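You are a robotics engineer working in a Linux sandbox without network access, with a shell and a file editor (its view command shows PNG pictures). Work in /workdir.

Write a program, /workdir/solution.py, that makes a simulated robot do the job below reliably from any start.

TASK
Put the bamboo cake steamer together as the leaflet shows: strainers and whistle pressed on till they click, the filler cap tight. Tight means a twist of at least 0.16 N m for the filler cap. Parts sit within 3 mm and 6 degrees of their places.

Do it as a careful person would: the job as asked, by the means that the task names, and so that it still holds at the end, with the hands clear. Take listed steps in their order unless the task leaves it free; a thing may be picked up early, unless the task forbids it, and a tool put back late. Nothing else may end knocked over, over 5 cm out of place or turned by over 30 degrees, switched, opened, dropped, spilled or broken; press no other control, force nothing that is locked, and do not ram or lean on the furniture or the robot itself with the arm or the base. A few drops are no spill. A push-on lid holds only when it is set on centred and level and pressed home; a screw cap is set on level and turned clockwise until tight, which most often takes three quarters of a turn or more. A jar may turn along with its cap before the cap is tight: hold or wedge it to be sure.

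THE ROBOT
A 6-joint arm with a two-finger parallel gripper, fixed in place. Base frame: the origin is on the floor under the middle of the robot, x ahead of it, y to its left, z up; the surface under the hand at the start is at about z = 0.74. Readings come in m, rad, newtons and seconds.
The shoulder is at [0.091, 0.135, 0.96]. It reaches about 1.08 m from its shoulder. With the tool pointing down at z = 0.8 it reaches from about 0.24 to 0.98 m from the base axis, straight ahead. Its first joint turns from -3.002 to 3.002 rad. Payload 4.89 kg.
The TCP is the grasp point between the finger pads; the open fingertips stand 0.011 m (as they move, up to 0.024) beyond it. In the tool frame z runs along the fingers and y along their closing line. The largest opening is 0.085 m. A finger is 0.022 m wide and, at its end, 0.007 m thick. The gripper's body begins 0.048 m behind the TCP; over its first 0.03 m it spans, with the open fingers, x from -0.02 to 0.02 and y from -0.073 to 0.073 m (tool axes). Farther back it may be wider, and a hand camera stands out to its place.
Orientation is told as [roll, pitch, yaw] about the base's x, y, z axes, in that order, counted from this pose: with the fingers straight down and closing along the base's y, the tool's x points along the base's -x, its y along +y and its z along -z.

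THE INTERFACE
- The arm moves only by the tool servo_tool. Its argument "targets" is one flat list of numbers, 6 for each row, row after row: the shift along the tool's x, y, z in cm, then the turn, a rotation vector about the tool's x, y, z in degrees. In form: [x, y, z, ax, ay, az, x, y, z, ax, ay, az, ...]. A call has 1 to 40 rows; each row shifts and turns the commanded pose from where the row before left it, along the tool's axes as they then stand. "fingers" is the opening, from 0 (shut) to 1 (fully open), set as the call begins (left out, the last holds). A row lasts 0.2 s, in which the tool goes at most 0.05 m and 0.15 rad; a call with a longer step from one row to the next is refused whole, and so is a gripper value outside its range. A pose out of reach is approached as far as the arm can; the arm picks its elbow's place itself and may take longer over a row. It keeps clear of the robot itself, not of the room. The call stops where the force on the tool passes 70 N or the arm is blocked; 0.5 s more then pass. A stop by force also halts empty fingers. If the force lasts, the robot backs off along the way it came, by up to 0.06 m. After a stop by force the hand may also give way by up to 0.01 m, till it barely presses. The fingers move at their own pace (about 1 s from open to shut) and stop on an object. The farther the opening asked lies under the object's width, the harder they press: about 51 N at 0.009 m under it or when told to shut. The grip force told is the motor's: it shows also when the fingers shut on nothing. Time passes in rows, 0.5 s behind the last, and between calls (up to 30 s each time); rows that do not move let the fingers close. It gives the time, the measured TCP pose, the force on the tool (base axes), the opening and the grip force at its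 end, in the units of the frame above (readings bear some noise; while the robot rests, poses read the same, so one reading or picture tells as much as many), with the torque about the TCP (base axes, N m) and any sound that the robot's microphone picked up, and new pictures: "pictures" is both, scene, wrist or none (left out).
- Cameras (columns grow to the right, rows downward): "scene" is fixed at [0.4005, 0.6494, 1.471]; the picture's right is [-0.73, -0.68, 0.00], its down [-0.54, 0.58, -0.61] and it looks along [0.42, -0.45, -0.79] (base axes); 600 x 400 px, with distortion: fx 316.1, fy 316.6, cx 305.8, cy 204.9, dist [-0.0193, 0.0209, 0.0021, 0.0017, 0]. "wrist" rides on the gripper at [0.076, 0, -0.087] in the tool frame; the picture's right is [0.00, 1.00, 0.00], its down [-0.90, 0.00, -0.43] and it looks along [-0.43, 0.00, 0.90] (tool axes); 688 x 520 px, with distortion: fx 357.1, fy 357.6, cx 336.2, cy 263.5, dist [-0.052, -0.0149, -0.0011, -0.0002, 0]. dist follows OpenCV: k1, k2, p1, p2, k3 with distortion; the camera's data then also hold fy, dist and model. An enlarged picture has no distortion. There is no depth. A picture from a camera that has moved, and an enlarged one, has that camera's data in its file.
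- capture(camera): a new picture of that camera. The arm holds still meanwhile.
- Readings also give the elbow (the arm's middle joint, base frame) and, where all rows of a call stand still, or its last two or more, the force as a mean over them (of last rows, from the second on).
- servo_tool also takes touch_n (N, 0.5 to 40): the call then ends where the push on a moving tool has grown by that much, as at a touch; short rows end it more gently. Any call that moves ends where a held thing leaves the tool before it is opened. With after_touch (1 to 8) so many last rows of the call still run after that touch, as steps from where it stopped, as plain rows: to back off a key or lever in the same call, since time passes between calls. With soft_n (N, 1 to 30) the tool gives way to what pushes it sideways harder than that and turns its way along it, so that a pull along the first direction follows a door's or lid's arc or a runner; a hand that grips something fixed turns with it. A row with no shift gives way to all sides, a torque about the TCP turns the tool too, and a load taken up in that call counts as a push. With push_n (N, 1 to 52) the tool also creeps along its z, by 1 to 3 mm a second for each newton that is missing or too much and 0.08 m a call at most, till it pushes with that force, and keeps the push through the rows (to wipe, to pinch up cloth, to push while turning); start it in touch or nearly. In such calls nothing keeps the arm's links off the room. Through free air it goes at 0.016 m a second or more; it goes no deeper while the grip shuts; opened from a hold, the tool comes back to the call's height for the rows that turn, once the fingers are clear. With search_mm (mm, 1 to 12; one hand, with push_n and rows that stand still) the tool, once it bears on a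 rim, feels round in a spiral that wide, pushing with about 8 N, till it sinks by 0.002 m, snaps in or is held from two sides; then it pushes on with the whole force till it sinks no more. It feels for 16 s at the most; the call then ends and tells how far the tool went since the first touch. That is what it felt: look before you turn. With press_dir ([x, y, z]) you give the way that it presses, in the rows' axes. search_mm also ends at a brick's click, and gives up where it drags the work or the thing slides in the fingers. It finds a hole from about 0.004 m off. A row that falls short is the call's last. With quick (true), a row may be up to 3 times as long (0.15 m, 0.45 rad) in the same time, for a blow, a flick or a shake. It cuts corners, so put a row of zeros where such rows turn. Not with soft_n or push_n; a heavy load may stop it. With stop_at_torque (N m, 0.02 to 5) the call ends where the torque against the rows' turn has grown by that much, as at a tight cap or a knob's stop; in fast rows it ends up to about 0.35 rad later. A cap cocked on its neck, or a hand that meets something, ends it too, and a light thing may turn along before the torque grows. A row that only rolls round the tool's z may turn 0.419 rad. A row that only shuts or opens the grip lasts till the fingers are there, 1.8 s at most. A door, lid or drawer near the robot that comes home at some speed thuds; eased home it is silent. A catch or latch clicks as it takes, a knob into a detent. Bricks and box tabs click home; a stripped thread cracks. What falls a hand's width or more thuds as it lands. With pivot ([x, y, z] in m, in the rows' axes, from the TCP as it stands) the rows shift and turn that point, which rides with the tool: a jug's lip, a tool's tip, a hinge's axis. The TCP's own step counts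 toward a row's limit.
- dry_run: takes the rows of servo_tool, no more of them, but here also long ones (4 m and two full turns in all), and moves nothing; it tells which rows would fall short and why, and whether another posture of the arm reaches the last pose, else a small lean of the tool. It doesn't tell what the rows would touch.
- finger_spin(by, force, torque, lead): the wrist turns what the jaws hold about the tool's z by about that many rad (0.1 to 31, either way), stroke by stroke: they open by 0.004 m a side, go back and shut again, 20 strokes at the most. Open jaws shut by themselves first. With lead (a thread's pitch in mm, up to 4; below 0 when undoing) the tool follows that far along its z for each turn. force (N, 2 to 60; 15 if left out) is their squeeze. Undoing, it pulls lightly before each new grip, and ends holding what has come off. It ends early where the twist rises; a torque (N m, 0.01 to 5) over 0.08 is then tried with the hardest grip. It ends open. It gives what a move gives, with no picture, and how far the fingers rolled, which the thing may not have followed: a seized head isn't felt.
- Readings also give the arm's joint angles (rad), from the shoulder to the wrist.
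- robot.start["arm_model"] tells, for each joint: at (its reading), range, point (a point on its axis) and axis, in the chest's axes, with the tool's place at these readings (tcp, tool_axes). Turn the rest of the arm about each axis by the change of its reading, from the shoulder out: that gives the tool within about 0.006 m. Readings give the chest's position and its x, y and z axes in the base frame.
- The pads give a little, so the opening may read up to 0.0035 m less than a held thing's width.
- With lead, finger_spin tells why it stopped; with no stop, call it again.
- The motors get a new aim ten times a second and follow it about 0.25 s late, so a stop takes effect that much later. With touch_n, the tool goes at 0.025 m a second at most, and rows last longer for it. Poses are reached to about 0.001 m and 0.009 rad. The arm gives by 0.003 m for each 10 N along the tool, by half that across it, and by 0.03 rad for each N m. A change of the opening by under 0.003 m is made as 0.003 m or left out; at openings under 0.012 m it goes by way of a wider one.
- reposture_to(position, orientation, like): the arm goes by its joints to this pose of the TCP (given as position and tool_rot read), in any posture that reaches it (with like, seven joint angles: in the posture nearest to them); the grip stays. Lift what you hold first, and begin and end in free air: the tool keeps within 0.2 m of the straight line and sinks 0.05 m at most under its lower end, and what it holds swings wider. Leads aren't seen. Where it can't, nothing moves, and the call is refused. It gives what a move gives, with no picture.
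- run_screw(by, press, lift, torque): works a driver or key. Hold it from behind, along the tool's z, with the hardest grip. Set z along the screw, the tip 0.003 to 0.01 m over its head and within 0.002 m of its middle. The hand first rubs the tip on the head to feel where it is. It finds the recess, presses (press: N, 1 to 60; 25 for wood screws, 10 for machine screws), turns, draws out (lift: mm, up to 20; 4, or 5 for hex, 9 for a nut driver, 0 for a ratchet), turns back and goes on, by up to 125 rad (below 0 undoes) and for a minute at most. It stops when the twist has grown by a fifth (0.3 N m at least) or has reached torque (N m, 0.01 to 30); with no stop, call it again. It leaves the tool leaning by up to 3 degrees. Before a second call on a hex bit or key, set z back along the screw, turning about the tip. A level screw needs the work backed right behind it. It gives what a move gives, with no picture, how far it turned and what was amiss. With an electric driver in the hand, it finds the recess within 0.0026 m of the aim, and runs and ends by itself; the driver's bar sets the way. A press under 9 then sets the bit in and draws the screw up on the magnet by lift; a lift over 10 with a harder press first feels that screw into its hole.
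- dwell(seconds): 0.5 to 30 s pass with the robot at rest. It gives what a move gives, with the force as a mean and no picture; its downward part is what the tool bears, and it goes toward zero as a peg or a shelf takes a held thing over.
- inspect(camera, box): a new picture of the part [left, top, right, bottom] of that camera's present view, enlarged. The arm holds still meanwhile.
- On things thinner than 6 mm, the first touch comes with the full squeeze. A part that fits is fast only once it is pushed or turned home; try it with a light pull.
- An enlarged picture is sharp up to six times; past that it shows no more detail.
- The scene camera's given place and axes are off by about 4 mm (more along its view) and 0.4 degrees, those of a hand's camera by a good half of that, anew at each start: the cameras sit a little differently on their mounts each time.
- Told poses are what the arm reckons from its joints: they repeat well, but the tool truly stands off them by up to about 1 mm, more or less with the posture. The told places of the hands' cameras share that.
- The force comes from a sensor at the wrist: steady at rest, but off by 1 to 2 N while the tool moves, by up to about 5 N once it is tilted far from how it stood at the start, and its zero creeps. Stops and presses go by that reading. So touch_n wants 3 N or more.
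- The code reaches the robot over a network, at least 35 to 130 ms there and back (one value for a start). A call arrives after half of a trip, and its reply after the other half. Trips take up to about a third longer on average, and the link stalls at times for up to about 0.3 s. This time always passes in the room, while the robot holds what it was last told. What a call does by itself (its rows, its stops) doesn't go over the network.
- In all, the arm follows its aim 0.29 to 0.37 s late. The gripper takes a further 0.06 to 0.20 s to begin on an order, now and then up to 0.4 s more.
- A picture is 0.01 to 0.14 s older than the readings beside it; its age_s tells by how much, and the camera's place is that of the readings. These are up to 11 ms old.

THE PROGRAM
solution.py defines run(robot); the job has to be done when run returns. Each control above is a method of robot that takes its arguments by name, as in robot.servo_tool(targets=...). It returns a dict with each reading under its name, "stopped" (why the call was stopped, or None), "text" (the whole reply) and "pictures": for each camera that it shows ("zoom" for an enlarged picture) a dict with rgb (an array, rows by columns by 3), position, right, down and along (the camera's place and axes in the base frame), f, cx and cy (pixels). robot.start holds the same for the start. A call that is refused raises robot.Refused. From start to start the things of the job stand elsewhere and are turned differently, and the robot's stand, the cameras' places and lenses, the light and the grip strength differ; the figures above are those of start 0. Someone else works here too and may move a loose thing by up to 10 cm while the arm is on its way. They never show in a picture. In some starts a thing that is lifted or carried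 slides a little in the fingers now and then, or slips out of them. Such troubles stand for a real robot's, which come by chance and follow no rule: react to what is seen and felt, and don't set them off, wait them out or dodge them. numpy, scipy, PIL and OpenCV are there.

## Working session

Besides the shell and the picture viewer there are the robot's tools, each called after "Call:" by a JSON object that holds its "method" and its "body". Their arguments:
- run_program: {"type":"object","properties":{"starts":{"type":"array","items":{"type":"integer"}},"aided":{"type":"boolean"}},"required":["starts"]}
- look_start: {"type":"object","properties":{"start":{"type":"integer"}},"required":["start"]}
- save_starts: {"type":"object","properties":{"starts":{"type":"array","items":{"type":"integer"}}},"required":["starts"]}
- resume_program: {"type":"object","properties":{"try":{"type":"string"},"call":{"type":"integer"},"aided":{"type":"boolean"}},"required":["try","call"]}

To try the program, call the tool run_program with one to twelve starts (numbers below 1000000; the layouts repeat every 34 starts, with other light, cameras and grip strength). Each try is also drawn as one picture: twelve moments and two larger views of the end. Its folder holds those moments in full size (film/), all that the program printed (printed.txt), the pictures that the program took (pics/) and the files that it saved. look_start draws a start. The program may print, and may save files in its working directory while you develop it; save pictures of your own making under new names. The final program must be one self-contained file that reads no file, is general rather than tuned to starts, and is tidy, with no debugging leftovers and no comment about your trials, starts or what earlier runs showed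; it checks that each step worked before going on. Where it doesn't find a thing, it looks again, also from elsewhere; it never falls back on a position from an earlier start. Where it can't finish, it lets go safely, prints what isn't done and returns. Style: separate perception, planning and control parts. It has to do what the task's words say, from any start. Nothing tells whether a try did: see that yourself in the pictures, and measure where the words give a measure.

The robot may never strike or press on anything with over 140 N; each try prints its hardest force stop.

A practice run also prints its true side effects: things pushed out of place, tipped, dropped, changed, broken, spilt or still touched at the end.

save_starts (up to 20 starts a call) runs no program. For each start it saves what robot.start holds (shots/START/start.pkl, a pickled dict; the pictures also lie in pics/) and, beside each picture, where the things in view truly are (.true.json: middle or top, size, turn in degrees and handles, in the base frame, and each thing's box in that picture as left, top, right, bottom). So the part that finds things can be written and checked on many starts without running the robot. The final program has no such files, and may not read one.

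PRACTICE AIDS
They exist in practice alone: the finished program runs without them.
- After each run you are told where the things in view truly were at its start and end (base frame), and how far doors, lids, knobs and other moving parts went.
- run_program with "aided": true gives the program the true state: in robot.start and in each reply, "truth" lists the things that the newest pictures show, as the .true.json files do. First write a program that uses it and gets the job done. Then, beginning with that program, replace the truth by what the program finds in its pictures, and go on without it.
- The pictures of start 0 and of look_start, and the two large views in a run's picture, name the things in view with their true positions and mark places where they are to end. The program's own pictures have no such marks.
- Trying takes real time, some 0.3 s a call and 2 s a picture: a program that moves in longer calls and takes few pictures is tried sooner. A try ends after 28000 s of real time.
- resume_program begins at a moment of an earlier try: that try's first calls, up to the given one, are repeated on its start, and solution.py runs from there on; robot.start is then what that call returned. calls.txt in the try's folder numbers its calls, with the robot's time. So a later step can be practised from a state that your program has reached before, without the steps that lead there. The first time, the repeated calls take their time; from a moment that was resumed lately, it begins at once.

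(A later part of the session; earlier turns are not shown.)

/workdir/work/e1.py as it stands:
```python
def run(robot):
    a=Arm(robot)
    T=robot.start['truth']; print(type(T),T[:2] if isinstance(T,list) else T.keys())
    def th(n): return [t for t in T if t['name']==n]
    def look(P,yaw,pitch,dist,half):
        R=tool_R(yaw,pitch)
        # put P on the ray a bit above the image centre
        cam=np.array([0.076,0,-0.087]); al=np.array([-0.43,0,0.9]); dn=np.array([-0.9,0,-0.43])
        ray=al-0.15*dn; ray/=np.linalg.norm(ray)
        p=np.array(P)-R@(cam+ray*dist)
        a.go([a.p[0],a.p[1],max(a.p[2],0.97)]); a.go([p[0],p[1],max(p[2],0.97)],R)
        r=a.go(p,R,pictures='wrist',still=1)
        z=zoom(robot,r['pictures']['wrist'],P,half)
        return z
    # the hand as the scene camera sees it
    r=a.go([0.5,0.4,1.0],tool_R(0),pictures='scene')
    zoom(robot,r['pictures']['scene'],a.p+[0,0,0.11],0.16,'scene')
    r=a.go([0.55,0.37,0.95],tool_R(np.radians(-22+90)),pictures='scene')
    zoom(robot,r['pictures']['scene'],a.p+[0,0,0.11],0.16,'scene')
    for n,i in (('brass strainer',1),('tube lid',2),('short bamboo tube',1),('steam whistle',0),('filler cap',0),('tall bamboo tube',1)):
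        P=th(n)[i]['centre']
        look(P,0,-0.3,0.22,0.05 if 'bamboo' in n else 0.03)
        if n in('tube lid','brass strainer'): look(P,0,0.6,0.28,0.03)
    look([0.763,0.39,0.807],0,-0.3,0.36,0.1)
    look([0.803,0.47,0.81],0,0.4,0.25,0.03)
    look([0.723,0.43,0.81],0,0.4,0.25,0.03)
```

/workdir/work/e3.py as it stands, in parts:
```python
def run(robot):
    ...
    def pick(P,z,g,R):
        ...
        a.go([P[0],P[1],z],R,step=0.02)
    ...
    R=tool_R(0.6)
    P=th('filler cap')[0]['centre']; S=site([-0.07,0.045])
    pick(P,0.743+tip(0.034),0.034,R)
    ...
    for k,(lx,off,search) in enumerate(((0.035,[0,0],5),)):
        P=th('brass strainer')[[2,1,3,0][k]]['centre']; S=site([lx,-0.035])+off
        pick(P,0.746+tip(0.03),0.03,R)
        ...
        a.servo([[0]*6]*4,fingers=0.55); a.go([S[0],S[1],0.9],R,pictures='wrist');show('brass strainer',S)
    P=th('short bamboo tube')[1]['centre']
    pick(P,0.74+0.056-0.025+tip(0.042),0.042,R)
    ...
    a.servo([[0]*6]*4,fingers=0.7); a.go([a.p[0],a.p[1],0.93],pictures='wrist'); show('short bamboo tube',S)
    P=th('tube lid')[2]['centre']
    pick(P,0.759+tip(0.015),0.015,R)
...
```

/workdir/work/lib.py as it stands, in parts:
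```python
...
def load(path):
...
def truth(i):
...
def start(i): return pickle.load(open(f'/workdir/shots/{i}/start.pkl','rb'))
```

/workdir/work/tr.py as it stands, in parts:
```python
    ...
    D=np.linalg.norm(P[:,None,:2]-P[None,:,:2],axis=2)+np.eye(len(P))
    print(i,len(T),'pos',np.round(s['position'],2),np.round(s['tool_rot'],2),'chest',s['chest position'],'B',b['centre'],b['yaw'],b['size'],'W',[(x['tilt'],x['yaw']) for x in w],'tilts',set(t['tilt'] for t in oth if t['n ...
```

View /workdir/work/a.png

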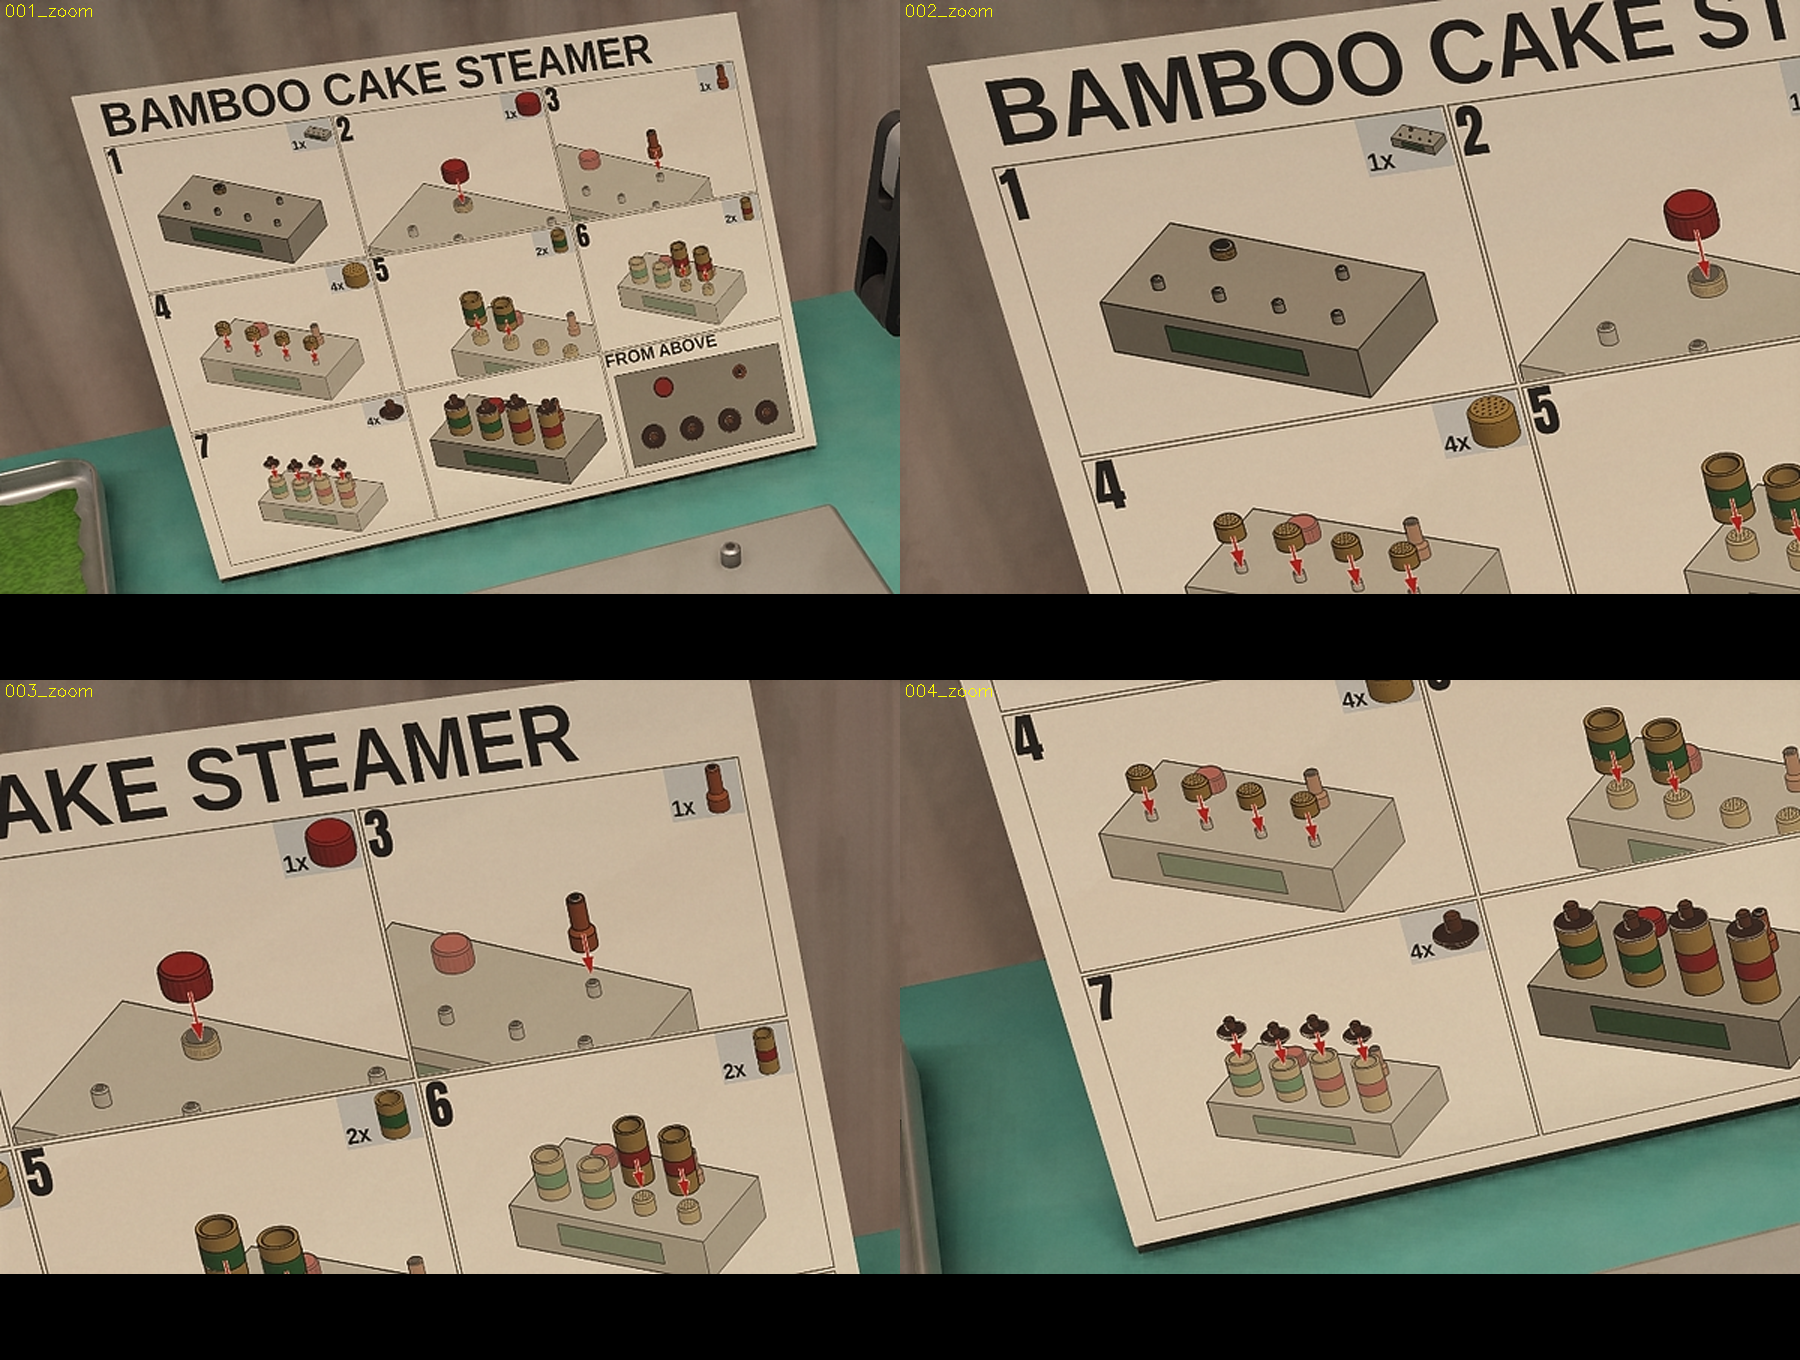

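View /workdir/work/b.png

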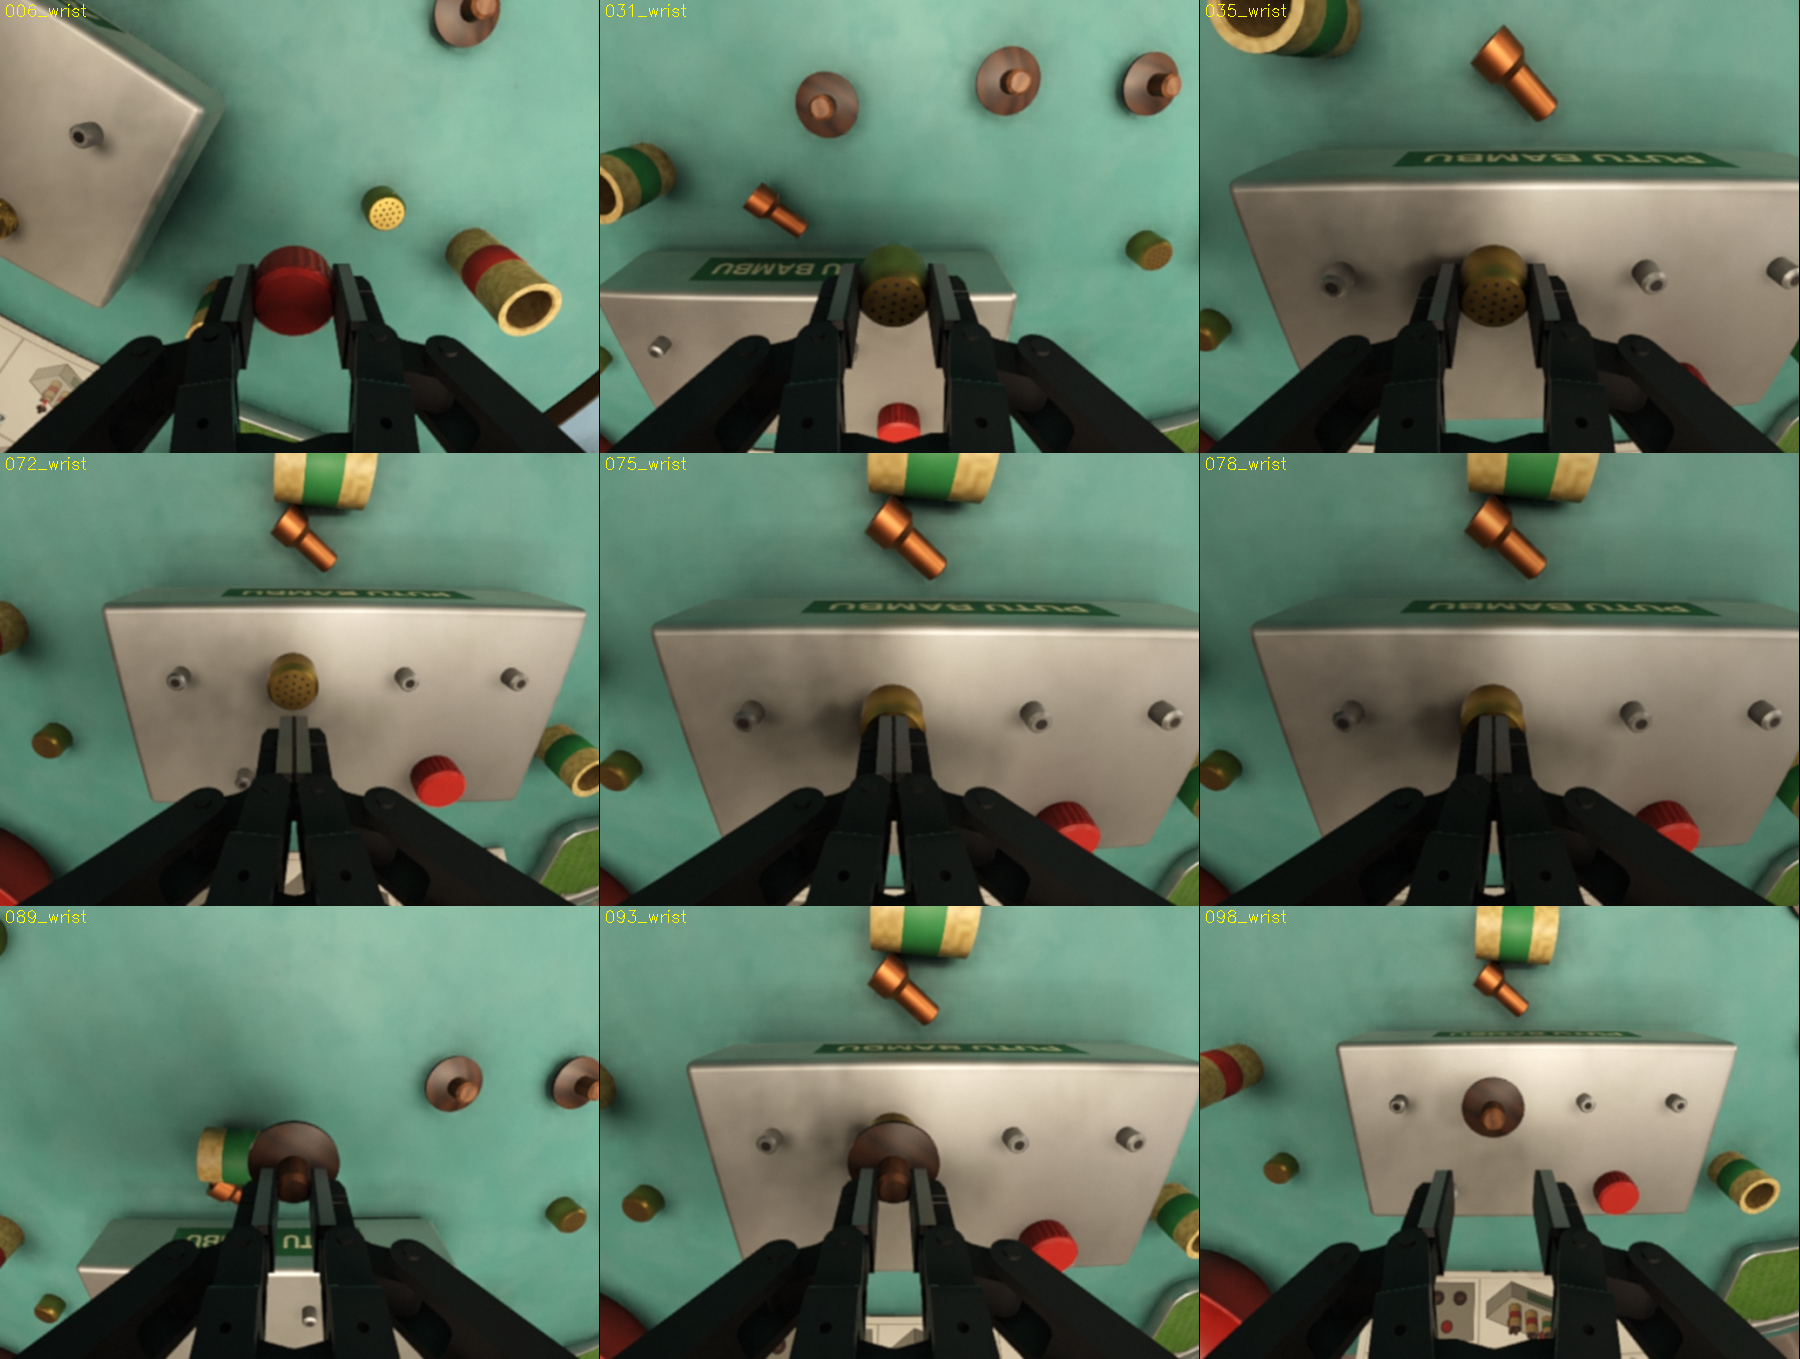

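```bash
mkdir -p /workdir/src && cd /workdir/src && cat > a_model.py <<'EOF'
"""Puts the bamboo cake steamer together in the order that its leaflet shows.

The file has five parts: a model of the kit and of the hand, perception (pictures to
poses), planning (poses to grips and routes), control (routes to servo calls) and the job.
Lengths are in metres and angles in radians; a pose is a 4 x 4 matrix in the base frame.
"""
from dataclasses import dataclass, field
from functools import lru_cache

import cv2
import numpy as np
from scipy.optimize import least_squares
from scipy.spatial.transform import Rotation

# ======================================================================================
# Model
# ======================================================================================

MM = 1e-3
DEG = np.pi / 180
UP = np.array([0.0, 0.0, 1.0])
FINGERS_DOWN = np.diag([-1.0, 1.0, -1.0, 1.0])

TABLE_Z = 0.74
DECK_Z = TABLE_Z + 66 * MM
DECK_HALF = np.array([0.15, 0.08])


class Setback(Exception):
    """A move did not have the result that it should have had."""


def shift(x=0.0, y=0.0, z=0.0):
    pose = np.eye(4)
    pose[:3, 3] = x, y, z
    return pose


def turn(axis, angles):
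    """Poses turned about one of the axes "x", "y" and "z"; angles may be an array."""
    i, j = {"x": (1, 2), "y": (2, 0), "z": (0, 1)}[axis]
    poses = np.tile(np.eye(4), np.shape(angles) + (1, 1))
    poses[..., i, i] = poses[..., j, j] = np.cos(angles)
    poses[..., j, i] = np.sin(angles)
    poses[..., i, j] = -np.sin(angles)
    return poses


def transform(poses, points):
    return points @ np.swapaxes(poses[..., :3, :3], -1, -2) + poses[..., None, :3, 3]


def dot(a, b):
    return np.sum(a * b, axis=-1)


def distance(pose_a, pose_b):
    return np.linalg.norm(pose_a[:3, 3] - pose_b[:3, 3])


def tilt_of(pose):
    return np.arccos(np.clip(pose[2, 2], -1.0, 1.0))


class Shape:
    """A solid of revolution about z, with its origin in the middle of its foot.

    The outline runs from the foot to the top as (radius, height, material), in mm; each
    material covers the surface from its point to the next. The pads may hold the stretch
    `grip` of the axis but reach no lower than `floor`. `rests` are the tilts, in degrees,
    at which the solid comes to rest.
    """

    def __init__(self, name, outline, grip=(0, 0), floor=0, rests=(0,)):
        self.name = name
        self.radii = np.array([point[0] for point in outline]) * MM
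        self.heights = np.array([point[1] for point in outline]) * MM
        self.materials = [point[2] for point in outline[:-1]]
        self.radius, self.height = self.radii.max(), self.heights.max()
        self.grip = np.array(grip) * MM
        self.floor = floor * MM
        self.rests = [tilt * DEG for tilt in rests]
        self.width = 2 * np.interp(self.grip.mean(), self.heights, self.radii)

    def foot_height(self, tilt):
        """Height of the origin over a support on which the solid bears at this tilt."""
        return np.max(self.radii * abs(np.sin(tilt)) - self.heights * np.cos(tilt))

    def resting(self, x, y, support, tilt=0.0, yaw=0.0):
        """The pose with the middle of the axis over (x, y) and the top tilted towards yaw."""
        lift = self.foot_height(tilt) + self.height / 2 * np.cos(tilt)
        return (shift(x, y, support + lift) @ turn("z", yaw) @ turn("y", tilt)
                @ shift(z=-self.height / 2))

    def rings(self, count):
        """Points round each corner of the outline, shaped (corners, count, 3)."""
        angles = np.linspace(0, 2 * np.pi, count, endpoint=False)
        return np.stack([np.outer(self.radii, np.cos(angles)), np.outer(self.radii, np.sin(angles)),
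                         np.outer(self.heights, np.ones(count))], axis=-1)


def bamboo_tube(name, height, band, colour):
    outline = [(0, 0, "hollow"), (16, 0, "bamboo"), (21, 0, "bamboo"), (21, band[0], colour),
               (21, band[1], "bamboo"), (21, height, "bamboo"), (16, height, "hollow"), (0, height, None)]
    return Shape(name, outline, grip=(height - 30, height), floor=height - 34, rests=(0, 90))


NOZZLE = Shape("nozzle", [(0, 0, "steel"), (6, 0, "steel"), (6, 10.4, "steel"), (4.5, 12, "steel"),
                          (2.85, 12, "hollow"), (0, 12, None)])
NECK = Shape("filler neck", [(0, 0, "brass"), (12.7, 0, "brass"), (12.7, 12, "brass"),
                             (10.3, 12, "hollow"), (0, 12, None)])
CAP = Shape("filler cap", [(0, 0, "red"), (17, 0, "red"), (17, 16.6, "red"), (14.9, 19, "red"), (0, 19, None)],
            grip=(0, 16.6), floor=3, rests=(0, 90, 180))
WHISTLE = Shape("steam whistle", [(0, 0, "copper"), (12, 0, "copper"), (12, 14.5, "copper"), (7.75, 19, "copper"),
                                  (7.75, 45, "copper"), (6.5, 46, "copper"), (0, 46, None)],
                grip=(19, 45), floor=20, rests=(0, 97))
STRAINER = Shape("brass strainer", [(0, 0, "brass"), (15, 0, "brass"), (15, 18, "brass"), (12.45, 21, "brass"),
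                                    (0, 21, None)],
                 grip=(0, 18), floor=4, rests=(0, 90, 180))
SHORT_TUBE = bamboo_tube("short bamboo tube", 56, (18, 38), "green")
TALL_TUBE = bamboo_tube("tall bamboo tube", 80, (28, 52), "red")
LID = Shape("tube lid", [(0, 0, "wood"), (15, 0, "wood"), (15, 7.8, "wood"), (21, 7.8, "wood"), (21, 10.8, "wood"),
                         (7.5, 15.1, "wood"), (7.5, 29, "wood"), (5.5, 31, "wood"), (0, 31, None)],
            grip=(15.1, 29), floor=17, rests=(0, 126))
KIT = {CAP: 1, WHISTLE: 1, STRAINER: 4, SHORT_TUBE: 2, TALL_TUBE: 2, LID: 4}

# Places on the boiler's deck; its x runs along the row of nozzles, the label is on its -y side.
NECK_SPOT = (-0.07, 0.045)
WHISTLE_SPOT = (0.07, 0.045)
ROW_SPOTS = [(x, -0.035) for x in (-0.105, -0.035, 0.035, 0.105)]
ROW_TUBES = [SHORT_TUBE, SHORT_TUBE, TALL_TUBE, TALL_TUBE]


@dataclass(frozen=True)
class Step:
    """A part of the kit and its place. Heights are those of its foot over the deck."""
    shape: Shape
    spot: tuple
    host: Shape          # what it goes onto
    entered: float       # once it has slid on, before it is screwed or pressed home
    home: float = 0.0

    def __str__(self):
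        place = f" {ROW_SPOTS.index(self.spot) + 1}" if self.spot in ROW_SPOTS else ""
        return self.shape.name + place


STEPS = ([Step(CAP, NECK_SPOT, NECK, 6 * MM), Step(WHISTLE, WHISTLE_SPOT, NOZZLE, 1.5 * MM)]
         + [Step(STRAINER, spot, NOZZLE, 1.5 * MM) for spot in ROW_SPOTS]
         + [Step(tube, spot, STRAINER, 0.0) for spot, tube in zip(ROW_SPOTS, ROW_TUBES)]
         + [Step(LID, spot, tube, tube.height - 7.8 * MM, tube.height - 7.8 * MM)
            for spot, tube in zip(ROW_SPOTS, ROW_TUBES)])


@dataclass(eq=False)
class Part:
    shape: Shape
    pose: np.ndarray

    @property
    def middle(self):
        return self.pose[:3, 3] + self.pose[:3, 2] * self.shape.height / 2


class FloorPlan:
    """Maps of the table: how far each place is from the furniture, and from any edge."""

    CELL = 4 * MM
    XS = np.arange(-0.1, 1.4, CELL)
    YS = np.arange(-1.2, 1.2, CELL)

    def __init__(self, table, furniture):
        self.table = table
        self._to_furniture = self._distances(~furniture)
        self._to_edge = self._distances(table)

    def _distances(self, free):
        return cv2.distanceTransform(free.astype(np.uint8), cv2.DIST_L2, 5) * self.CELL

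    def _look_up(self, grid, points):
        rows = np.clip(np.rint((points[..., 0] - self.XS[0]) / self.CELL), 0, len(self.XS) - 1)
        columns = np.clip(np.rint((points[..., 1] - self.YS[0]) / self.CELL), 0, len(self.YS) - 1)
        return grid[rows.astype(int), columns.astype(int)]

    def to_furniture(self, points):
        return self._look_up(self._to_furniture, points)

    def to_edge(self, points):
        return self._look_up(self._to_edge, points)

    @classmethod
    def cells(cls, z):
        x, y = np.meshgrid(cls.XS, cls.YS, indexing="ij")
        return np.stack([x, y, np.full_like(x, z)], axis=-1)


@dataclass
class Scene:
    """What is known about the table. The boiler's pose is that of the middle of its deck."""
    boiler: np.ndarray = None
    floor_plan: FloorPlan = None
    loose: list = field(default_factory=list)
    mounted: list = field(default_factory=list)

    def place(self, spot, height=0.0):
        return self.boiler @ shift(*spot, height)

    def fixtures(self):
        """The nozzles, the neck and the parts that are on them."""
        parts = [Part(NECK, self.place(NECK_SPOT))]
        parts += [Part(NOZZLE, self.place(spot)) for spot in [WHISTLE_SPOT] + ROW_SPOTS]
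        return parts + [Part(step.shape, self.place(step.spot, step.home)) for step in self.mounted]


MAX_GAP = 0.085
PAD_HALF_WIDTH = 11 * MM
PAD_LENGTH = 37.5 * MM
CAMERA_PLACE = np.array([0.076, 0.0, -0.087])


def fingertip(gap):
    """How far the fingertips stand beyond the TCP; they swing on links as they open."""
    link = 57 * MM
    return 24 * MM - link + np.sqrt(link ** 2 - (gap / 2 - 6 * MM) ** 2)


def hand_balls(gap):
    """Balls (x, y, z, radius) in the tool frame that cover the hand at this opening."""
    half, tip = gap / 2 / MM, fingertip(gap) / MM
    finger = [(0, 0), (7, 0), (14, 6), (0, 12), (14, 16), (0, 24), (15, 28)]
    balls = [(x, half + out, tip - back, 0) for x in (-11, 0, 11) for out, back in finger]
    balls += [(0, half + 19, tip - 46, 15), (0, (half + 77) / 2, (tip - 121) / 2, 16),
              (0, 58, -75, 17), (0, 25, -72, 22)]
    balls += [(x, 16, z, 4) for x in (66, 83, 101) for z in (-84, -119)]
    balls += [(-56, 16, z, 4) for z in (-84, -124)]
    balls += [(x, -y, z, radius) for x, y, z, radius in balls]
    balls += [(0, 0, -70, 22), (50, 0, -120, 15), (0, 0, -115, 40), (0, 0, -155, 40), (0, 0, -195, 43)]
    return np.array(balls) * MM

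EOF
cat > c_planning.py <<'EOF'

# ======================================================================================
# Planning
# ======================================================================================

SPINS = turn("z", np.arange(0, 360, 7.5) * DEG)
HEIGHT_WEIGHT = 2.5      # heights are known better than places, so a gap below counts for more
TRAVEL_FLOOR = TABLE_Z + TALL_TUBE.height + 15 * MM
FURNITURE_TOP = TABLE_Z + 0.32


class Kinematics:
    """The arm in closed form, in the coordinates (swing, radius, height, pitch, side, roll).

    Swing and roll are its first and last joint, radius is how far out the forearm ends,
    height is the TCP's, pitch and side are how the tool leans outwards and sideways.
    """

    def __init__(self, start):
        model = start["arm_model"]
        points, axes = np.array(model["point"]), np.array(model["axis"])
        self.base = points[0] + start["chest position"]
        self.offset = dot(points[5] - points[0], axes[1])
        self.upper = np.linalg.norm(np.cross(points[3] - points[1], axes[1]))
        self.fore = np.linalg.norm(np.cross(points[4] - points[3], axes[1]))
        self.link = abs(dot(points[6] - points[5], axes[5]))
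        self.tool = dot(model["tcp"] - points[5], axes[6])
        self.reach = self.upper + self.fore - 5 * MM
        self.roll_limit = model["range"][6][1] - 4 * DEG

    @staticmethod
    def _directions(swing, pitch):
        zero = np.zeros_like(swing)
        out = np.stack([np.cos(swing), np.sin(swing), zero], axis=-1)
        across = np.stack([-np.sin(swing), np.cos(swing), zero], axis=-1)
        back = -np.cos(pitch)[..., None] * out - np.sin(pitch)[..., None] * UP
        return out, across, back

    def coordinates(self, poses):
        x_tool, z_tool = poses[..., :3, 0], poses[..., :3, 2]
        wrist = poses[..., :3, 3] - self.tool * z_tool - self.base
        span = np.maximum(np.hypot(wrist[..., 0], wrist[..., 1]), self.offset)
        swing = np.arctan2(wrist[..., 1], wrist[..., 0]) - np.arcsin(self.offset / span)
        pitch = np.arctan2(z_tool[..., 0] * np.cos(swing) + z_tool[..., 1] * np.sin(swing), -z_tool[..., 2])
        out, across, back = self._directions(swing, pitch)
        side = np.arcsin(np.clip(dot(z_tool, across), -1, 1))
        roll = np.arctan2(dot(x_tool, np.cross(z_tool, back)), dot(x_tool, back))
        return np.stack([swing, dot(wrist + self.link * back, out), poses[..., 2, 3], pitch, side, roll], axis=-1)

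    def poses(self, coordinates):
        swing, radius, height, pitch, side, roll = np.moveaxis(np.asarray(coordinates, float), -1, 0)
        out, across, back = self._directions(swing, pitch)
        z_tool = np.cos(side)[..., None] * np.cross(back, across) + np.sin(side)[..., None] * across
        x_tool = np.cos(roll)[..., None] * back + np.sin(roll)[..., None] * np.cross(z_tool, back)
        tcp = self.base + radius[..., None] * out + self.offset * across - self.link * back + self.tool * z_tool
        tcp[..., 2] = height
        poses = np.tile(np.eye(4), np.shape(swing) + (1, 1))
        poses[..., :3, :] = np.stack([x_tool, np.cross(z_tool, x_tool), z_tool, tcp], axis=-1)
        return poses

    def _rise(self, coordinates):
        """Height of the forearm's end over the shoulder."""
        height, pitch, side = (coordinates[..., i] for i in (2, 3, 4))
        return height + self.tool * np.cos(side) * np.cos(pitch) - self.link * np.sin(pitch) - self.base[2]

    def slack(self, coordinates):
        """How much farther the arm could stretch."""
        return self.reach - np.hypot(coordinates[..., 1], self._rise(coordinates))

    def reachable(self, coordinates):
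        _, radius, _, pitch, side, roll = np.moveaxis(coordinates, -1, 0)
        return ((self.slack(coordinates) >= 0) & (radius > 0.17) & (abs(roll) < self.roll_limit)
                & (pitch > -58 * DEG) & (pitch < 66 * DEG) & (abs(side) < 58 * DEG))

    def within_reach(self, coordinates):
        """The same coordinates, with the arm drawn in as far as it has to be."""
        coordinates = np.array(coordinates)
        widest = np.sqrt(np.maximum(self.reach ** 2 - self._rise(coordinates) ** 2, 0))
        coordinates[..., 1] = np.minimum(coordinates[..., 1], widest)
        return coordinates

    def arm_balls(self, coordinates):
        """Middles of balls, 5 cm in radius, that cover the wrist and the forearm."""
        radius, rise = coordinates[..., 1], self._rise(coordinates)
        out, across, back = self._directions(coordinates[..., 0], coordinates[..., 3])
        span = np.hypot(radius, rise)
        bend = np.arccos(np.clip((span ** 2 + self.upper ** 2 - self.fore ** 2) / (2 * span * self.upper), -1, 1))
        slope = (np.arctan2(rise, radius) + bend)[..., None]
        elbow = self.base + self.upper * (np.cos(slope) * out + np.sin(slope) * UP)
        end = self.base + radius[..., None] * out + rise[..., None] * UP
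        balls = [end + share * (elbow - end) for share in (0.15, 0.3, 0.45, 0.6)]
        balls += [end + share * self.offset * across for share in (-0.1, 0.25, 0.6, 1.0)]
        balls += [end + self.offset * across - share * self.link * back for share in (0.5, 1.0)]
        return np.stack(balls, axis=-2)


class Obstacles:
    """The scene as upright prisms, so that the way straight up from a free pose is free."""

    def __init__(self, scene, without=None):
        self.scene = scene
        parts = [part for part in scene.loose if part is not without]
        if scene.boiler is not None:
            parts += scene.fixtures()
        self.posts = [post for part in parts for post in self._posts(part)]

    @staticmethod
    def _posts(part):
        shape = part.shape
        if tilt_of(part.pose) < 20 * DEG:
            tops = {radius: shape.heights[shape.radii >= radius].max() for radius in (shape.radius, 5 * MM)}
            narrow = shape.radii[shape.heights > tops[shape.radius] + 4.4 * MM]
            corners = [(shape.radius, tops[shape.radius] + 4 * MM), (narrow.max(), shape.height)] \
                if len(narrow) else [(shape.radius, shape.height)]
            return [(*part.pose[:2, 3], radius, part.pose[2, 3] + top) for radius, top in corners]
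        along = transform(part.pose, np.outer(np.linspace(0.15, 0.85, 3) * shape.height, UP))
        top = transform(part.pose, shape.rings(8).reshape(-1, 3))[:, 2].max()
        return [(x, y, shape.radius + 3 * MM, top) for x, y, _ in along]

    def gaps(self, middles, radii):
        """The least gap between the balls and each obstacle; the furniture comes first."""
        def prism(aside, top):
            aside, above = aside - radii, HEIGHT_WEIGHT * (middles[..., 2] - radii - top)
            return np.maximum(aside, above).min(axis=-1)

        plan, boiler = self.scene.floor_plan, self.scene.boiler
        gaps = [prism(plan.to_furniture(middles) if plan else np.inf, FURNITURE_TOP)]
        if boiler is not None:
            beyond = abs((middles[..., :2] - boiler[:2, 3]) @ boiler[:2, :2]) - DECK_HALF
            gaps.append(prism(beyond.max(axis=-1), DECK_Z))
        for x, y, radius, top in self.posts:
            gaps.append(prism(np.hypot(middles[..., 0] - x, middles[..., 1] - y) - radius, top))
        return np.stack(gaps, axis=-1)


@dataclass
class Transfer:
    """A way to move a part: the tool's pose on it, at the start, and at the goal."""
    grip: np.ndarray
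    pick: np.ndarray
    place: np.ndarray
    opening: float
    cost: float


@lru_cache(maxsize=None)
def grip_on(shape, lean, tilts):
    """The tool's pose in the part's frame, leaning from its axis about the closing line.

    The pads get as long a hold as they can while they stay off the support with the part
    resting at each of the tilts. Returns the pose and the length held.
    """
    attitude = turn("y", lean) @ FINGERS_DOWN
    tip = fingertip(shape.width)
    x, z = np.meshgrid(np.arange(-30, 30.1, 0.5) * MM, np.arange(-10, 100, 0.5) * MM)
    tcps = np.stack([x.ravel(), np.zeros(x.size), z.ravel()], axis=-1)
    pad = np.array([(side * PAD_HALF_WIDTH, 0, along) for side in (-1, 1) for along in (tip, tip - PAD_LENGTH)])
    corners = transform(attitude, pad)
    allowed = tcps[:, 2] + corners[:, 2].min() >= shape.floor
    for tilt in tilts:
        up = np.array([np.copysign(np.sin(tilt), lean), 0, np.cos(tilt)])
        allowed &= tcps @ up + (corners @ up).min() + shape.foot_height(tilt) >= 2.5 * MM
    tcps = tcps[allowed]
    if not len(tcps):
        return None, 0.0
    axis = np.outer(np.linspace(*shape.grip, 40), UP)
    on_pad = (axis - tcps[:, None]) @ attitude[:3, :3]
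    inside = np.minimum.reduce([PAD_HALF_WIDTH - abs(on_pad[..., 0]), tip - on_pad[..., 2],
                                on_pad[..., 2] - tip + PAD_LENGTH])
    lengths = np.clip(inside / (3 * MM), 0, 1).mean(axis=1) * np.ptp(shape.grip)
    best = np.argmax(lengths + 0.05 * np.maximum(inside, 0).mean(axis=1))
    return shift(*tcps[best]) @ attitude, lengths[best]


def eased(start, end, steps):
    """Points from start to end that begin and end slowly, no farther apart than 1 / steps."""
    ramp = np.array([0.25, 0.6])
    speeds = np.concatenate([ramp, np.ones(max(int(np.ceil(steps - 2 * ramp.sum())), 0)), ramp[::-1]])
    return start + np.outer(np.cumsum(speeds) / speeds.sum(), end - start)


class Planner:
    def __init__(self, kinematics, scene):
        self.kinematics = kinematics
        self.scene = scene

    def _balls(self, poses, coordinates, gap, load=None):
        hand = hand_balls(gap)
        if load is not None:
            rings = transform(load.pose, load.shape.rings(8).reshape(-1, 3))
            hand = np.vstack([hand, np.column_stack([rings, np.zeros(len(rings))])])
        arm = self.kinematics.arm_balls(coordinates)
        middles = np.concatenate([transform(poses, hand[:, :3]), arm], axis=-2)
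        return middles, np.concatenate([hand[:, 3], np.full(arm.shape[-2], 0.05)])

    def costs(self, poses, gap, obstacles, headroom=0.0, load=None, floor=TABLE_Z + 1.5 * MM):
        """How awkward each pose is; infinite where it is out of reach or too tight."""
        coordinates = self.kinematics.coordinates(poses)
        raised = coordinates + [0, 0, headroom, 0, 0, 0]
        usable = self.kinematics.reachable(coordinates) & self.kinematics.reachable(raised)
        costs = np.full(len(poses), np.inf)
        if usable.any():
            coordinates, raised = coordinates[usable], raised[usable]
            middles, radii = self._balls(poses[usable], coordinates, gap, load)
            gaps = obstacles.gaps(middles, radii)
            free = (gaps.min(axis=-1) > 3 * MM) & ((middles[..., 2] - radii).min(axis=-1) > floor)
            slack = np.minimum(self.kinematics.slack(coordinates), self.kinematics.slack(raised))
            cost = (4 * np.exp(-np.maximum(gaps, 0) / (8 * MM)).sum(axis=-1) + np.exp(-slack / (8 * MM))
                    + 0.05 * abs(coordinates[:, 5]))
            costs[usable] = np.where(free, cost, np.inf)
        return costs

    def best_pose(self, part_pose, grip, gap, obstacles, headroom):
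        """The parts are round, so the hand may stand at any spin about their axis."""
        poses = part_pose @ SPINS @ grip
        costs = self.costs(poses, gap, obstacles, headroom)
        camera_low = np.maximum(-poses[:, 2, 0], 0)
        costs += 0.5 * camera_low + 8 * abs(poses[:, 2, 1])
        best = np.argmin(costs)
        return poses[best], costs[best]

    def transfer(self, part, goal):
        """The best way to take the part to the goal pose in one grip, or None."""
        shape, obstacles = part.shape, Obstacles(self.scene, without=part)
        tilts = tuple(round(tilt_of(pose), 2) for pose in (part.pose, goal))
        leans = [lean for lean in np.arange(-180, 180, 5) * DEG
                 if all(abs(abs(lean) - tilt) < 61 * DEG for tilt in tilts)]
        best = None
        for lean in sorted(leans, key=lambda lean: abs(abs(lean) - tilts[1])):
            lean_cost = 2.0 * abs(abs(lean) - tilts[1])
            if best is not None and lean_cost > best.cost:
                break
            grip, length = grip_on(shape, lean, tilts)
            if length < 6 * MM:
                continue
            place, place_cost = self.best_pose(goal, grip, shape.width + 12 * MM, obstacles, 35 * MM)
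            if not np.isfinite(place_cost):
                continue
            for play, play_cost in ((20 * MM, 0.0), (11 * MM, 1.0)):
                headroom = TRAVEL_FLOOR - TABLE_Z
                pick, pick_cost = self.best_pose(part.pose, grip, shape.width + play, obstacles, headroom)
                cost = lean_cost + place_cost + pick_cost + play_cost + np.exp(-length / (6 * MM))
                if np.isfinite(cost) and (best is None or cost < best.cost):
                    best = Transfer(grip, pick, place, shape.width + play, cost)
        return best

    def free_spots(self, without=None, count=4):
        """Open places on the table within easy reach, the most open first."""
        cells = FloorPlan.cells(TABLE_Z)[::5, ::5].reshape(-1, 3)
        span = np.linalg.norm(cells[:, :2] - self.kinematics.base[:2], axis=1)
        cells = cells[(span > 0.4) & (span < 0.8) & (self.scene.floor_plan.to_edge(cells) > 0.07)]
        room = Obstacles(self.scene, without).gaps(cells[:, None], np.zeros(1)).min(axis=-1)
        room = np.minimum(room, self.scene.floor_plan.to_edge(cells))
        spots = []
        for cell in cells[np.argsort(-room)][:np.count_nonzero(room > 0.045)]:
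            if len(spots) < count and all(np.linalg.norm(cell - spot) > 0.1 for spot in spots):
                spots.append(cell)
        return spots

    def detour(self, part, goal):
        """A transfer to a free spot from where the part is easier to take to the goal.

        Returns the transfer, the pose that the part is left in and the cost of the whole way.
        """
        shape, best = part.shape, (None, None, np.inf)
        lying = [tilt for tilt in shape.rests if 0 < tilt < np.pi]
        attitudes = [(0.0, 0.0)] + [(tilt, yaw * DEG) for tilt in lying for yaw in range(0, 360, 45)]
        others = Scene(self.scene.boiler, self.scene.floor_plan,
                       [other for other in self.scene.loose if other is not part], self.scene.mounted)
        for spot in self.free_spots(part):
            for tilt, yaw in attitudes:
                rest = shape.resting(*spot, tilt, yaw)
                first = self.transfer(part, rest) if tilt <= tilt_of(part.pose) + 10 * DEG else None
                if first is None or first.cost >= best[2]:
                    continue
                second = Planner(self.kinematics, others).transfer(Part(shape, rest), goal)
                if second is not None and first.cost + second.cost < best[2]:
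                    best = first, rest, first.cost + second.cost
        return best

    def viewpoint(self, target, ranges, like, gap, load=None):
        """A pose from which the hand's camera looks steeply down on the target.

        Of those that are free, it is the one that differs least from the pose `like`.
        """
        ray = np.array([-0.1, 0.0, 1.0]) / np.hypot(0.1, 1.0)
        leans = turn("y", np.array([0, 15, 30, 45]) * DEG) @ FINGERS_DOWN
        attitudes = np.concatenate([like[None], (SPINS[::2, None] @ leans).reshape(-1, 4, 4)])
        wanted, obstacles = self.kinematics.coordinates(like), Obstacles(self.scene)
        for reach in ranges:
            poses = attitudes.copy()
            poses[:, :3, 3] = target - poses[:, :3, :3] @ (CAMERA_PLACE + reach * ray)
            steepness = -(poses[:, :3, :3] @ ray)[:, 2]
            costs = self.costs(poses, gap, obstacles, load=load, floor=TRAVEL_FLOOR) + 6 * (1 - steepness)
            costs += abs(self.kinematics.coordinates(poses) - wanted)[:, 3:].sum(axis=-1)
            if np.isfinite(costs.min()):
                return poses[np.argmin(costs)]
        return None

    def stroke(self, part_pose, shape):
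        """Tool poses along the longest clockwise turn that the hand can give an upright part."""
        angles = np.arange(0, -720, -5) * DEG
        for lean in np.array([0, 10, -10, 20, -20, 30, -30]) * DEG:
            poses = part_pose @ turn("z", angles) @ grip_on(shape, lean, (0.0,))[0]
            usable = np.isfinite(self.costs(poses, shape.width + 16 * MM, Obstacles(self.scene, None), 30 * MM))
            runs = np.split(np.arange(len(poses)), np.flatnonzero(np.diff(usable)) + 1)
            run = max((run for run in runs if usable[run[0]]), key=len, default=[])[:68]
            if len(run) > 20:
                return poses[run[1:-1]]
        return None

    def leg(self, start, end):
        """Coordinates along a straight leg, one for each servo row."""
        fine = self.kinematics.poses(np.linspace(start, end, 21))
        length = np.linalg.norm(np.diff(fine[:, :3, 3], axis=0), axis=-1).max() * 20
        angle = Rotation.from_matrix(np.swapaxes(fine[:-1, :3, :3], 1, 2) @ fine[1:, :3, :3]).magnitude().max() * 20
        if length < 0.1 * MM and angle < 0.1 * DEG:
            return np.zeros((0, 6))
        return self.kinematics.within_reach(eased(start, end, max(length / 0.04, angle / 0.13)))

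    def route(self, start, goal, gap, load=None):
        """Tool poses that go up, across at the lowest safe height, and down to the goal."""
        a, b = self.kinematics.coordinates(np.stack([start, goal]))
        obstacles = Obstacles(self.scene)
        for lift in np.arange(0, 0.45, 0.015):
            over_a, over_b = a.copy(), b.copy()
            over_a[2], over_b[2] = np.maximum([a[2], b[2]], min(a[2], b[2]) + lift)
            over_a, over_b = self.kinematics.within_reach([over_a, over_b])
            for tuck in (0.0, 0.08, 0.2):
                middle = (over_a + over_b) / 2 - [0, tuck, 0, 0, 0, 0]
                corners = [over_a, middle, over_b] if tuck else [over_a, over_b]
                across = np.vstack([np.linspace(p, q, 24) for p, q in zip(corners, corners[1:])])
                across = self.kinematics.within_reach(across)
                middles, radii = self._balls(self.kinematics.poses(across), across, gap, load)
                gaps = obstacles.gaps(middles, radii)
                margins = np.full(gaps.shape[-1], 0.03)
                margins[0] = min(0.03, gaps[0, 0] - 3 * MM, gaps[-1, 0] - 3 * MM)
                if (middles[..., 2] - radii).min() < TRAVEL_FLOOR - MM or (gaps[:, 1:] < margins[1:]).any():
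                    break
                if (gaps >= margins).all() and middle[1] > 0.15:
                    corners = [a] + corners + [b]
                    return self.kinematics.poses(np.vstack([self.leg(p, q) for p, q in zip(corners, corners[1:])]))
        raise Setback("there is no free way for the arm")

EOF
cd /workdir; cat > work/tp.py <<'EOF'
import sys,time
sys.path.insert(0,'/workdir/work')
from lib import truth,start
exec(open('/workdir/src/a_model.py').read()+open('/workdir/src/c_planning.py').read())
NAMES={s.name:s for s in KIT}
def scene_of(i):
    sc=Scene()
    fur=np.zeros(FloorPlan.cells(0).shape[:2],bool); cells=FloorPlan.cells(0)
    for t in truth(i):
        c=t['centre']
        if t['name']=='putu boiler': sc.boiler=shift(c[0],c[1],DECK_Z)@turn('z',t['yaw']*DEG)
        elif t['name'] in NAMES:
            s=NAMES[t['name']]; sc.loose.append(Part(s,s.resting(c[0],c[1],TABLE_Z,t['tilt']*DEG,t['yaw']*DEG)))
    span=np.hypot(cells[...,0],cells[...,1])
    az=np.arctan2(sc.boiler[1,3],sc.boiler[0,3]); d=cells[...,0]*np.cos(az)+cells[...,1]*np.sin(az)
    sc.floor_plan=FloorPlan((d>0.35)&(span<1.2),span>1.25)
    return sc
if __name__=='__main__':
  for i in map(int,sys.argv[1:]):
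    sc=scene_of(i); st=start(i); k=Kinematics(st); pl=Planner(k,sc)
    p=np.eye(4); p[:3,:3]=Rotation.from_euler('xyz',st['tool_rot']).as_matrix(); p=p@FINGERS_DOWN; p[:3,3]=st['position']
    c=k.coordinates(p); assert abs(k.poses(c)-p).max()<1e-6
    t0=time.time(); out=[]
    for step in STEPS:
        goal=sc.place(step.spot,step.home)
        c=[(pl.transfer(q,goal),q) for q in sc.loose if q.shape is step.shape]
        if not c: out.append('--'); sc.mounted.append(step); continue
        ok=[x for x in c if x[0]]
        if not ok:
            f,rest,cost=pl.detour(c[0][1],goal); q=c[0][1]
            out.append('[%s DETOUR %s rho %.2f]'%(step,'%.1f tilt %d'%(cost,tilt_of(rest)/DEG) if f else 'NONE',np.hypot(q.middle[0]-.06,q.middle[1])))
        else:
            t,q=min(ok,key=lambda x:x[0].cost)
            out.append('%d/%.0f'%(round(np.arctan2(-t.grip[0,2],-t.grip[2,2])/DEG),t.cost))
        sc.loose.remove(q); sc.mounted.append(step)
        if step.shape is CAP:
            s=pl.stroke(sc.place(step.spot,0.003),CAP); out.append('(S%s,%d)'%(None if s is None else len(s)*5,0 if s is None else round(180-tilt_of(s[0])/DEG)))
    print(i,' '.join(out),'%.1fs'%(time.time()-t0),flush=True)
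EOF
python3 work/tp.py $(seq 0 33)
```

```text
0 0/2 (S330,0) [steam whistle DETOUR 2.5 tilt 97 rho 0.82] 0/2 0/2 0/2 0/2 0/1 0/1 0/0 0/0 0/0 0/0 0/0 0/1 4.2s
1 0/2 (S330,0) [steam whistle DETOUR 4.0 tilt 97 rho 0.72] 0/2 0/2 0/2 35/4 0/1 50/4 0/0 0/0 0/0 0/1 0/1 20/1 4.9s
2 0/2 (S330,0) [steam whistle DETOUR 3.2 tilt 97 rho 0.73] 0/2 0/2 0/2 0/2 0/1 5/2 0/0 15/1 0/0 0/1 0/1 -15/1 4.2s
3 15/3 (S330,0) [steam whistle DETOUR 7.3 tilt 97 rho 0.85] 0/2 0/2 0/2 0/2 0/1 0/1 0/0 20/1 0/0 0/1 0/1 0/1 4.7s
4 0/3 (S330,0) 50/3 0/2 0/2 0/2 5/2 0/1 0/1 0/0 -5/0 0/0 0/1 0/0 0/1 1.5s
5 0/2 (S330,0) [steam whistle DETOUR 2.7 tilt 97 rho 0.69] 0/2 0/2 0/2 0/3 0/1 0/1 0/0 0/0 0/0 0/1 0/0 0/1 3.4s
6 0/2 (S330,0) [steam whistle DETOUR 2.7 tilt 97 rho 0.54] 0/2 0/2 0/2 15/2 0/1 0/1 0/0 0/0 0/0 0/1 0/1 10/1 3.6s
7 0/3 (S330,0) [steam whistle DETOUR NONE rho 0.69] 0/2 0/2 0/2 10/2 0/1 25/3 0/0 25/1 0/0 0/1 0/0 0/1 4.0s
8 10/3 (S330,0) -60/4 0/2 0/2 0/2 20/3 0/1 0/1 0/0 0/0 0/0 0/1 0/0 0/1 1.4s
9 0/2 (S330,0) -60/4 0/2 0/2 0/2 0/2 0/1 0/1 0/0 0/0 0/0 0/1 0/1 15/1 1.7s
10 -15/3 (S120,20) -60/6 -5/2 0/2 0/2 35/3 -5/2 0/1 10/1 15/1 10/1 0/1 0/1 5/1 1.7s
11 0/2 (S330,0) -40/2 0/2 0/2 0/2 5/3 0/1 35/3 0/0 20/1 0/1 0/1 0/1 5/1 1.7s
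12 0/2 (S330,0) -40/2 0/2 0/2 0/2 10/2 0/1 45/3 0/0 0/0 0/0 0/1 0/0 0/0 1.4s
13 0/2 (S330,0) -40/2 0/2 0/2 0/2 10/2 0/1 30/5 0/0 30/1 0/0 0/1 -5/1 15/1 1.5s
14 15/3 (S330,0) 50/4 0/2 0/2 0/2 25/3 0/2 30/3 0/0 0/0 0/0 0/1 0/0 0/1 1.4s
15 20/4 (S330,0) -40/2 0/2 0/2 0/2 0/2 0/1 0/1 0/0 0/0 0/0 0/1 0/0 0/1 1.4s
16 10/3 (S330,0) [steam whistle DETOUR 2.5 tilt 97 rho 0.79] 0/2 0/2 0/2 5/3 0/1 0/1 0/0 0/0 0/0 0/1 0/0 0/1 2.8s
17 15/3 (S330,0) -45/4 0/2 0/2 0/2 20/3 0/1 10/2 0/0 0/0 0/0 0/1 0/0 0/1 1.5s
18 -25/6 (S330,0) -55/3 0/2 0/2 0/2 0/2 0/1 0/3 0/0 10/1 0/0 0/1 0/0 45/4 1.8s
19 -5/3 (S330,0) [steam whistle DETOUR 2.6 tilt 97 rho 0.63] 0/2 0/2 0/2 -5/3 0/1 20/2 0/0 25/1 0/0 0/1 0/1 -10/1 3.2s
20 0/2 (S330,0) -45/3 0/2 0/2 0/2 0/2 0/1 0/1 0/0 0/0 0/1 0/1 0/0 5/1 1.7s
21 0/2 (S330,0) [steam whistle DETOUR 2.6 tilt 97 rho 0.79] 0/2 0/2 0/2 0/3 0/1 0/1 0/0 0/0 0/0 0/1 0/0 0/1 3.1s
22 -5/3 (S330,0) 55/3 0/2 0/2 0/2 25/3 0/1 0/1 0/0 35/2 0/0 0/1 0/0 0/1 1.4s
23 0/2 (S330,0) -60/6 0/2 0/2 0/2 0/2 0/1 25/2 0/0 0/0 0/0 0/1 0/0 15/1 1.5s
24 -5/2 (S330,0) 60/6 0/2 0/2 35/3 25/5 0/1 0/1 0/0 0/0 0/0 0/1 0/1 20/2 1.3s
25 -5/3 (S330,0) [steam whistle DETOUR 2.4 tilt 97 rho 0.48] 0/2 0/2 10/2 5/3 0/1 30/2 0/0 0/0 0/0 0/1 0/1 0/1 3.0s
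26 5/6 (S330,0) [steam whistle DETOUR 2.9 tilt 97 rho 0.83] 0/2 0/2 0/2 0/2 0/1 0/1 0/0 0/0 0/0 0/1 0/1 0/1 3.4s
27 0/2 (S330,0) 60/4 0/2 0/2 0/2 25/3 0/1 0/1 0/0 -10/1 0/0 0/1 0/0 0/1 1.5s
28 15/3 (S330,0) 60/5 0/2 0/2 0/2 0/2 0/1 -5/2 0/0 0/0 0/0 0/1 0/1 0/1 1.6s
29 -- -55/3 0/2 0/2 0/2 5/2 0/1 20/2 0/0 0/0 0/0 0/1 0/1 0/1 1.5s
30 15/5 (S330,0) 60/4 0/2 0/2 0/2 0/2 0/1 0/1 0/0 -5/1 0/0 0/1 0/1 0/1 1.7s
31 0/2 (S330,0) -60/4 0/2 0/2 0/2 0/2 0/1 0/1 0/0 0/0 0/0 0/1 0/0 0/1 1.6s
32 10/3 (S330,0) [steam whistle DETOUR NONE rho 0.91] 0/2 0/2 0/2 15/2 0/1 35/3 0/0 0/0 0/0 0/1 0/1 0/1 3.5s
33 0/2 (S330,0) -55/3 0/2 0/2 0/2 10/2 0/1 0/1 0/0 0/0 0/0 0/1 0/0 15/1 1.5s
```

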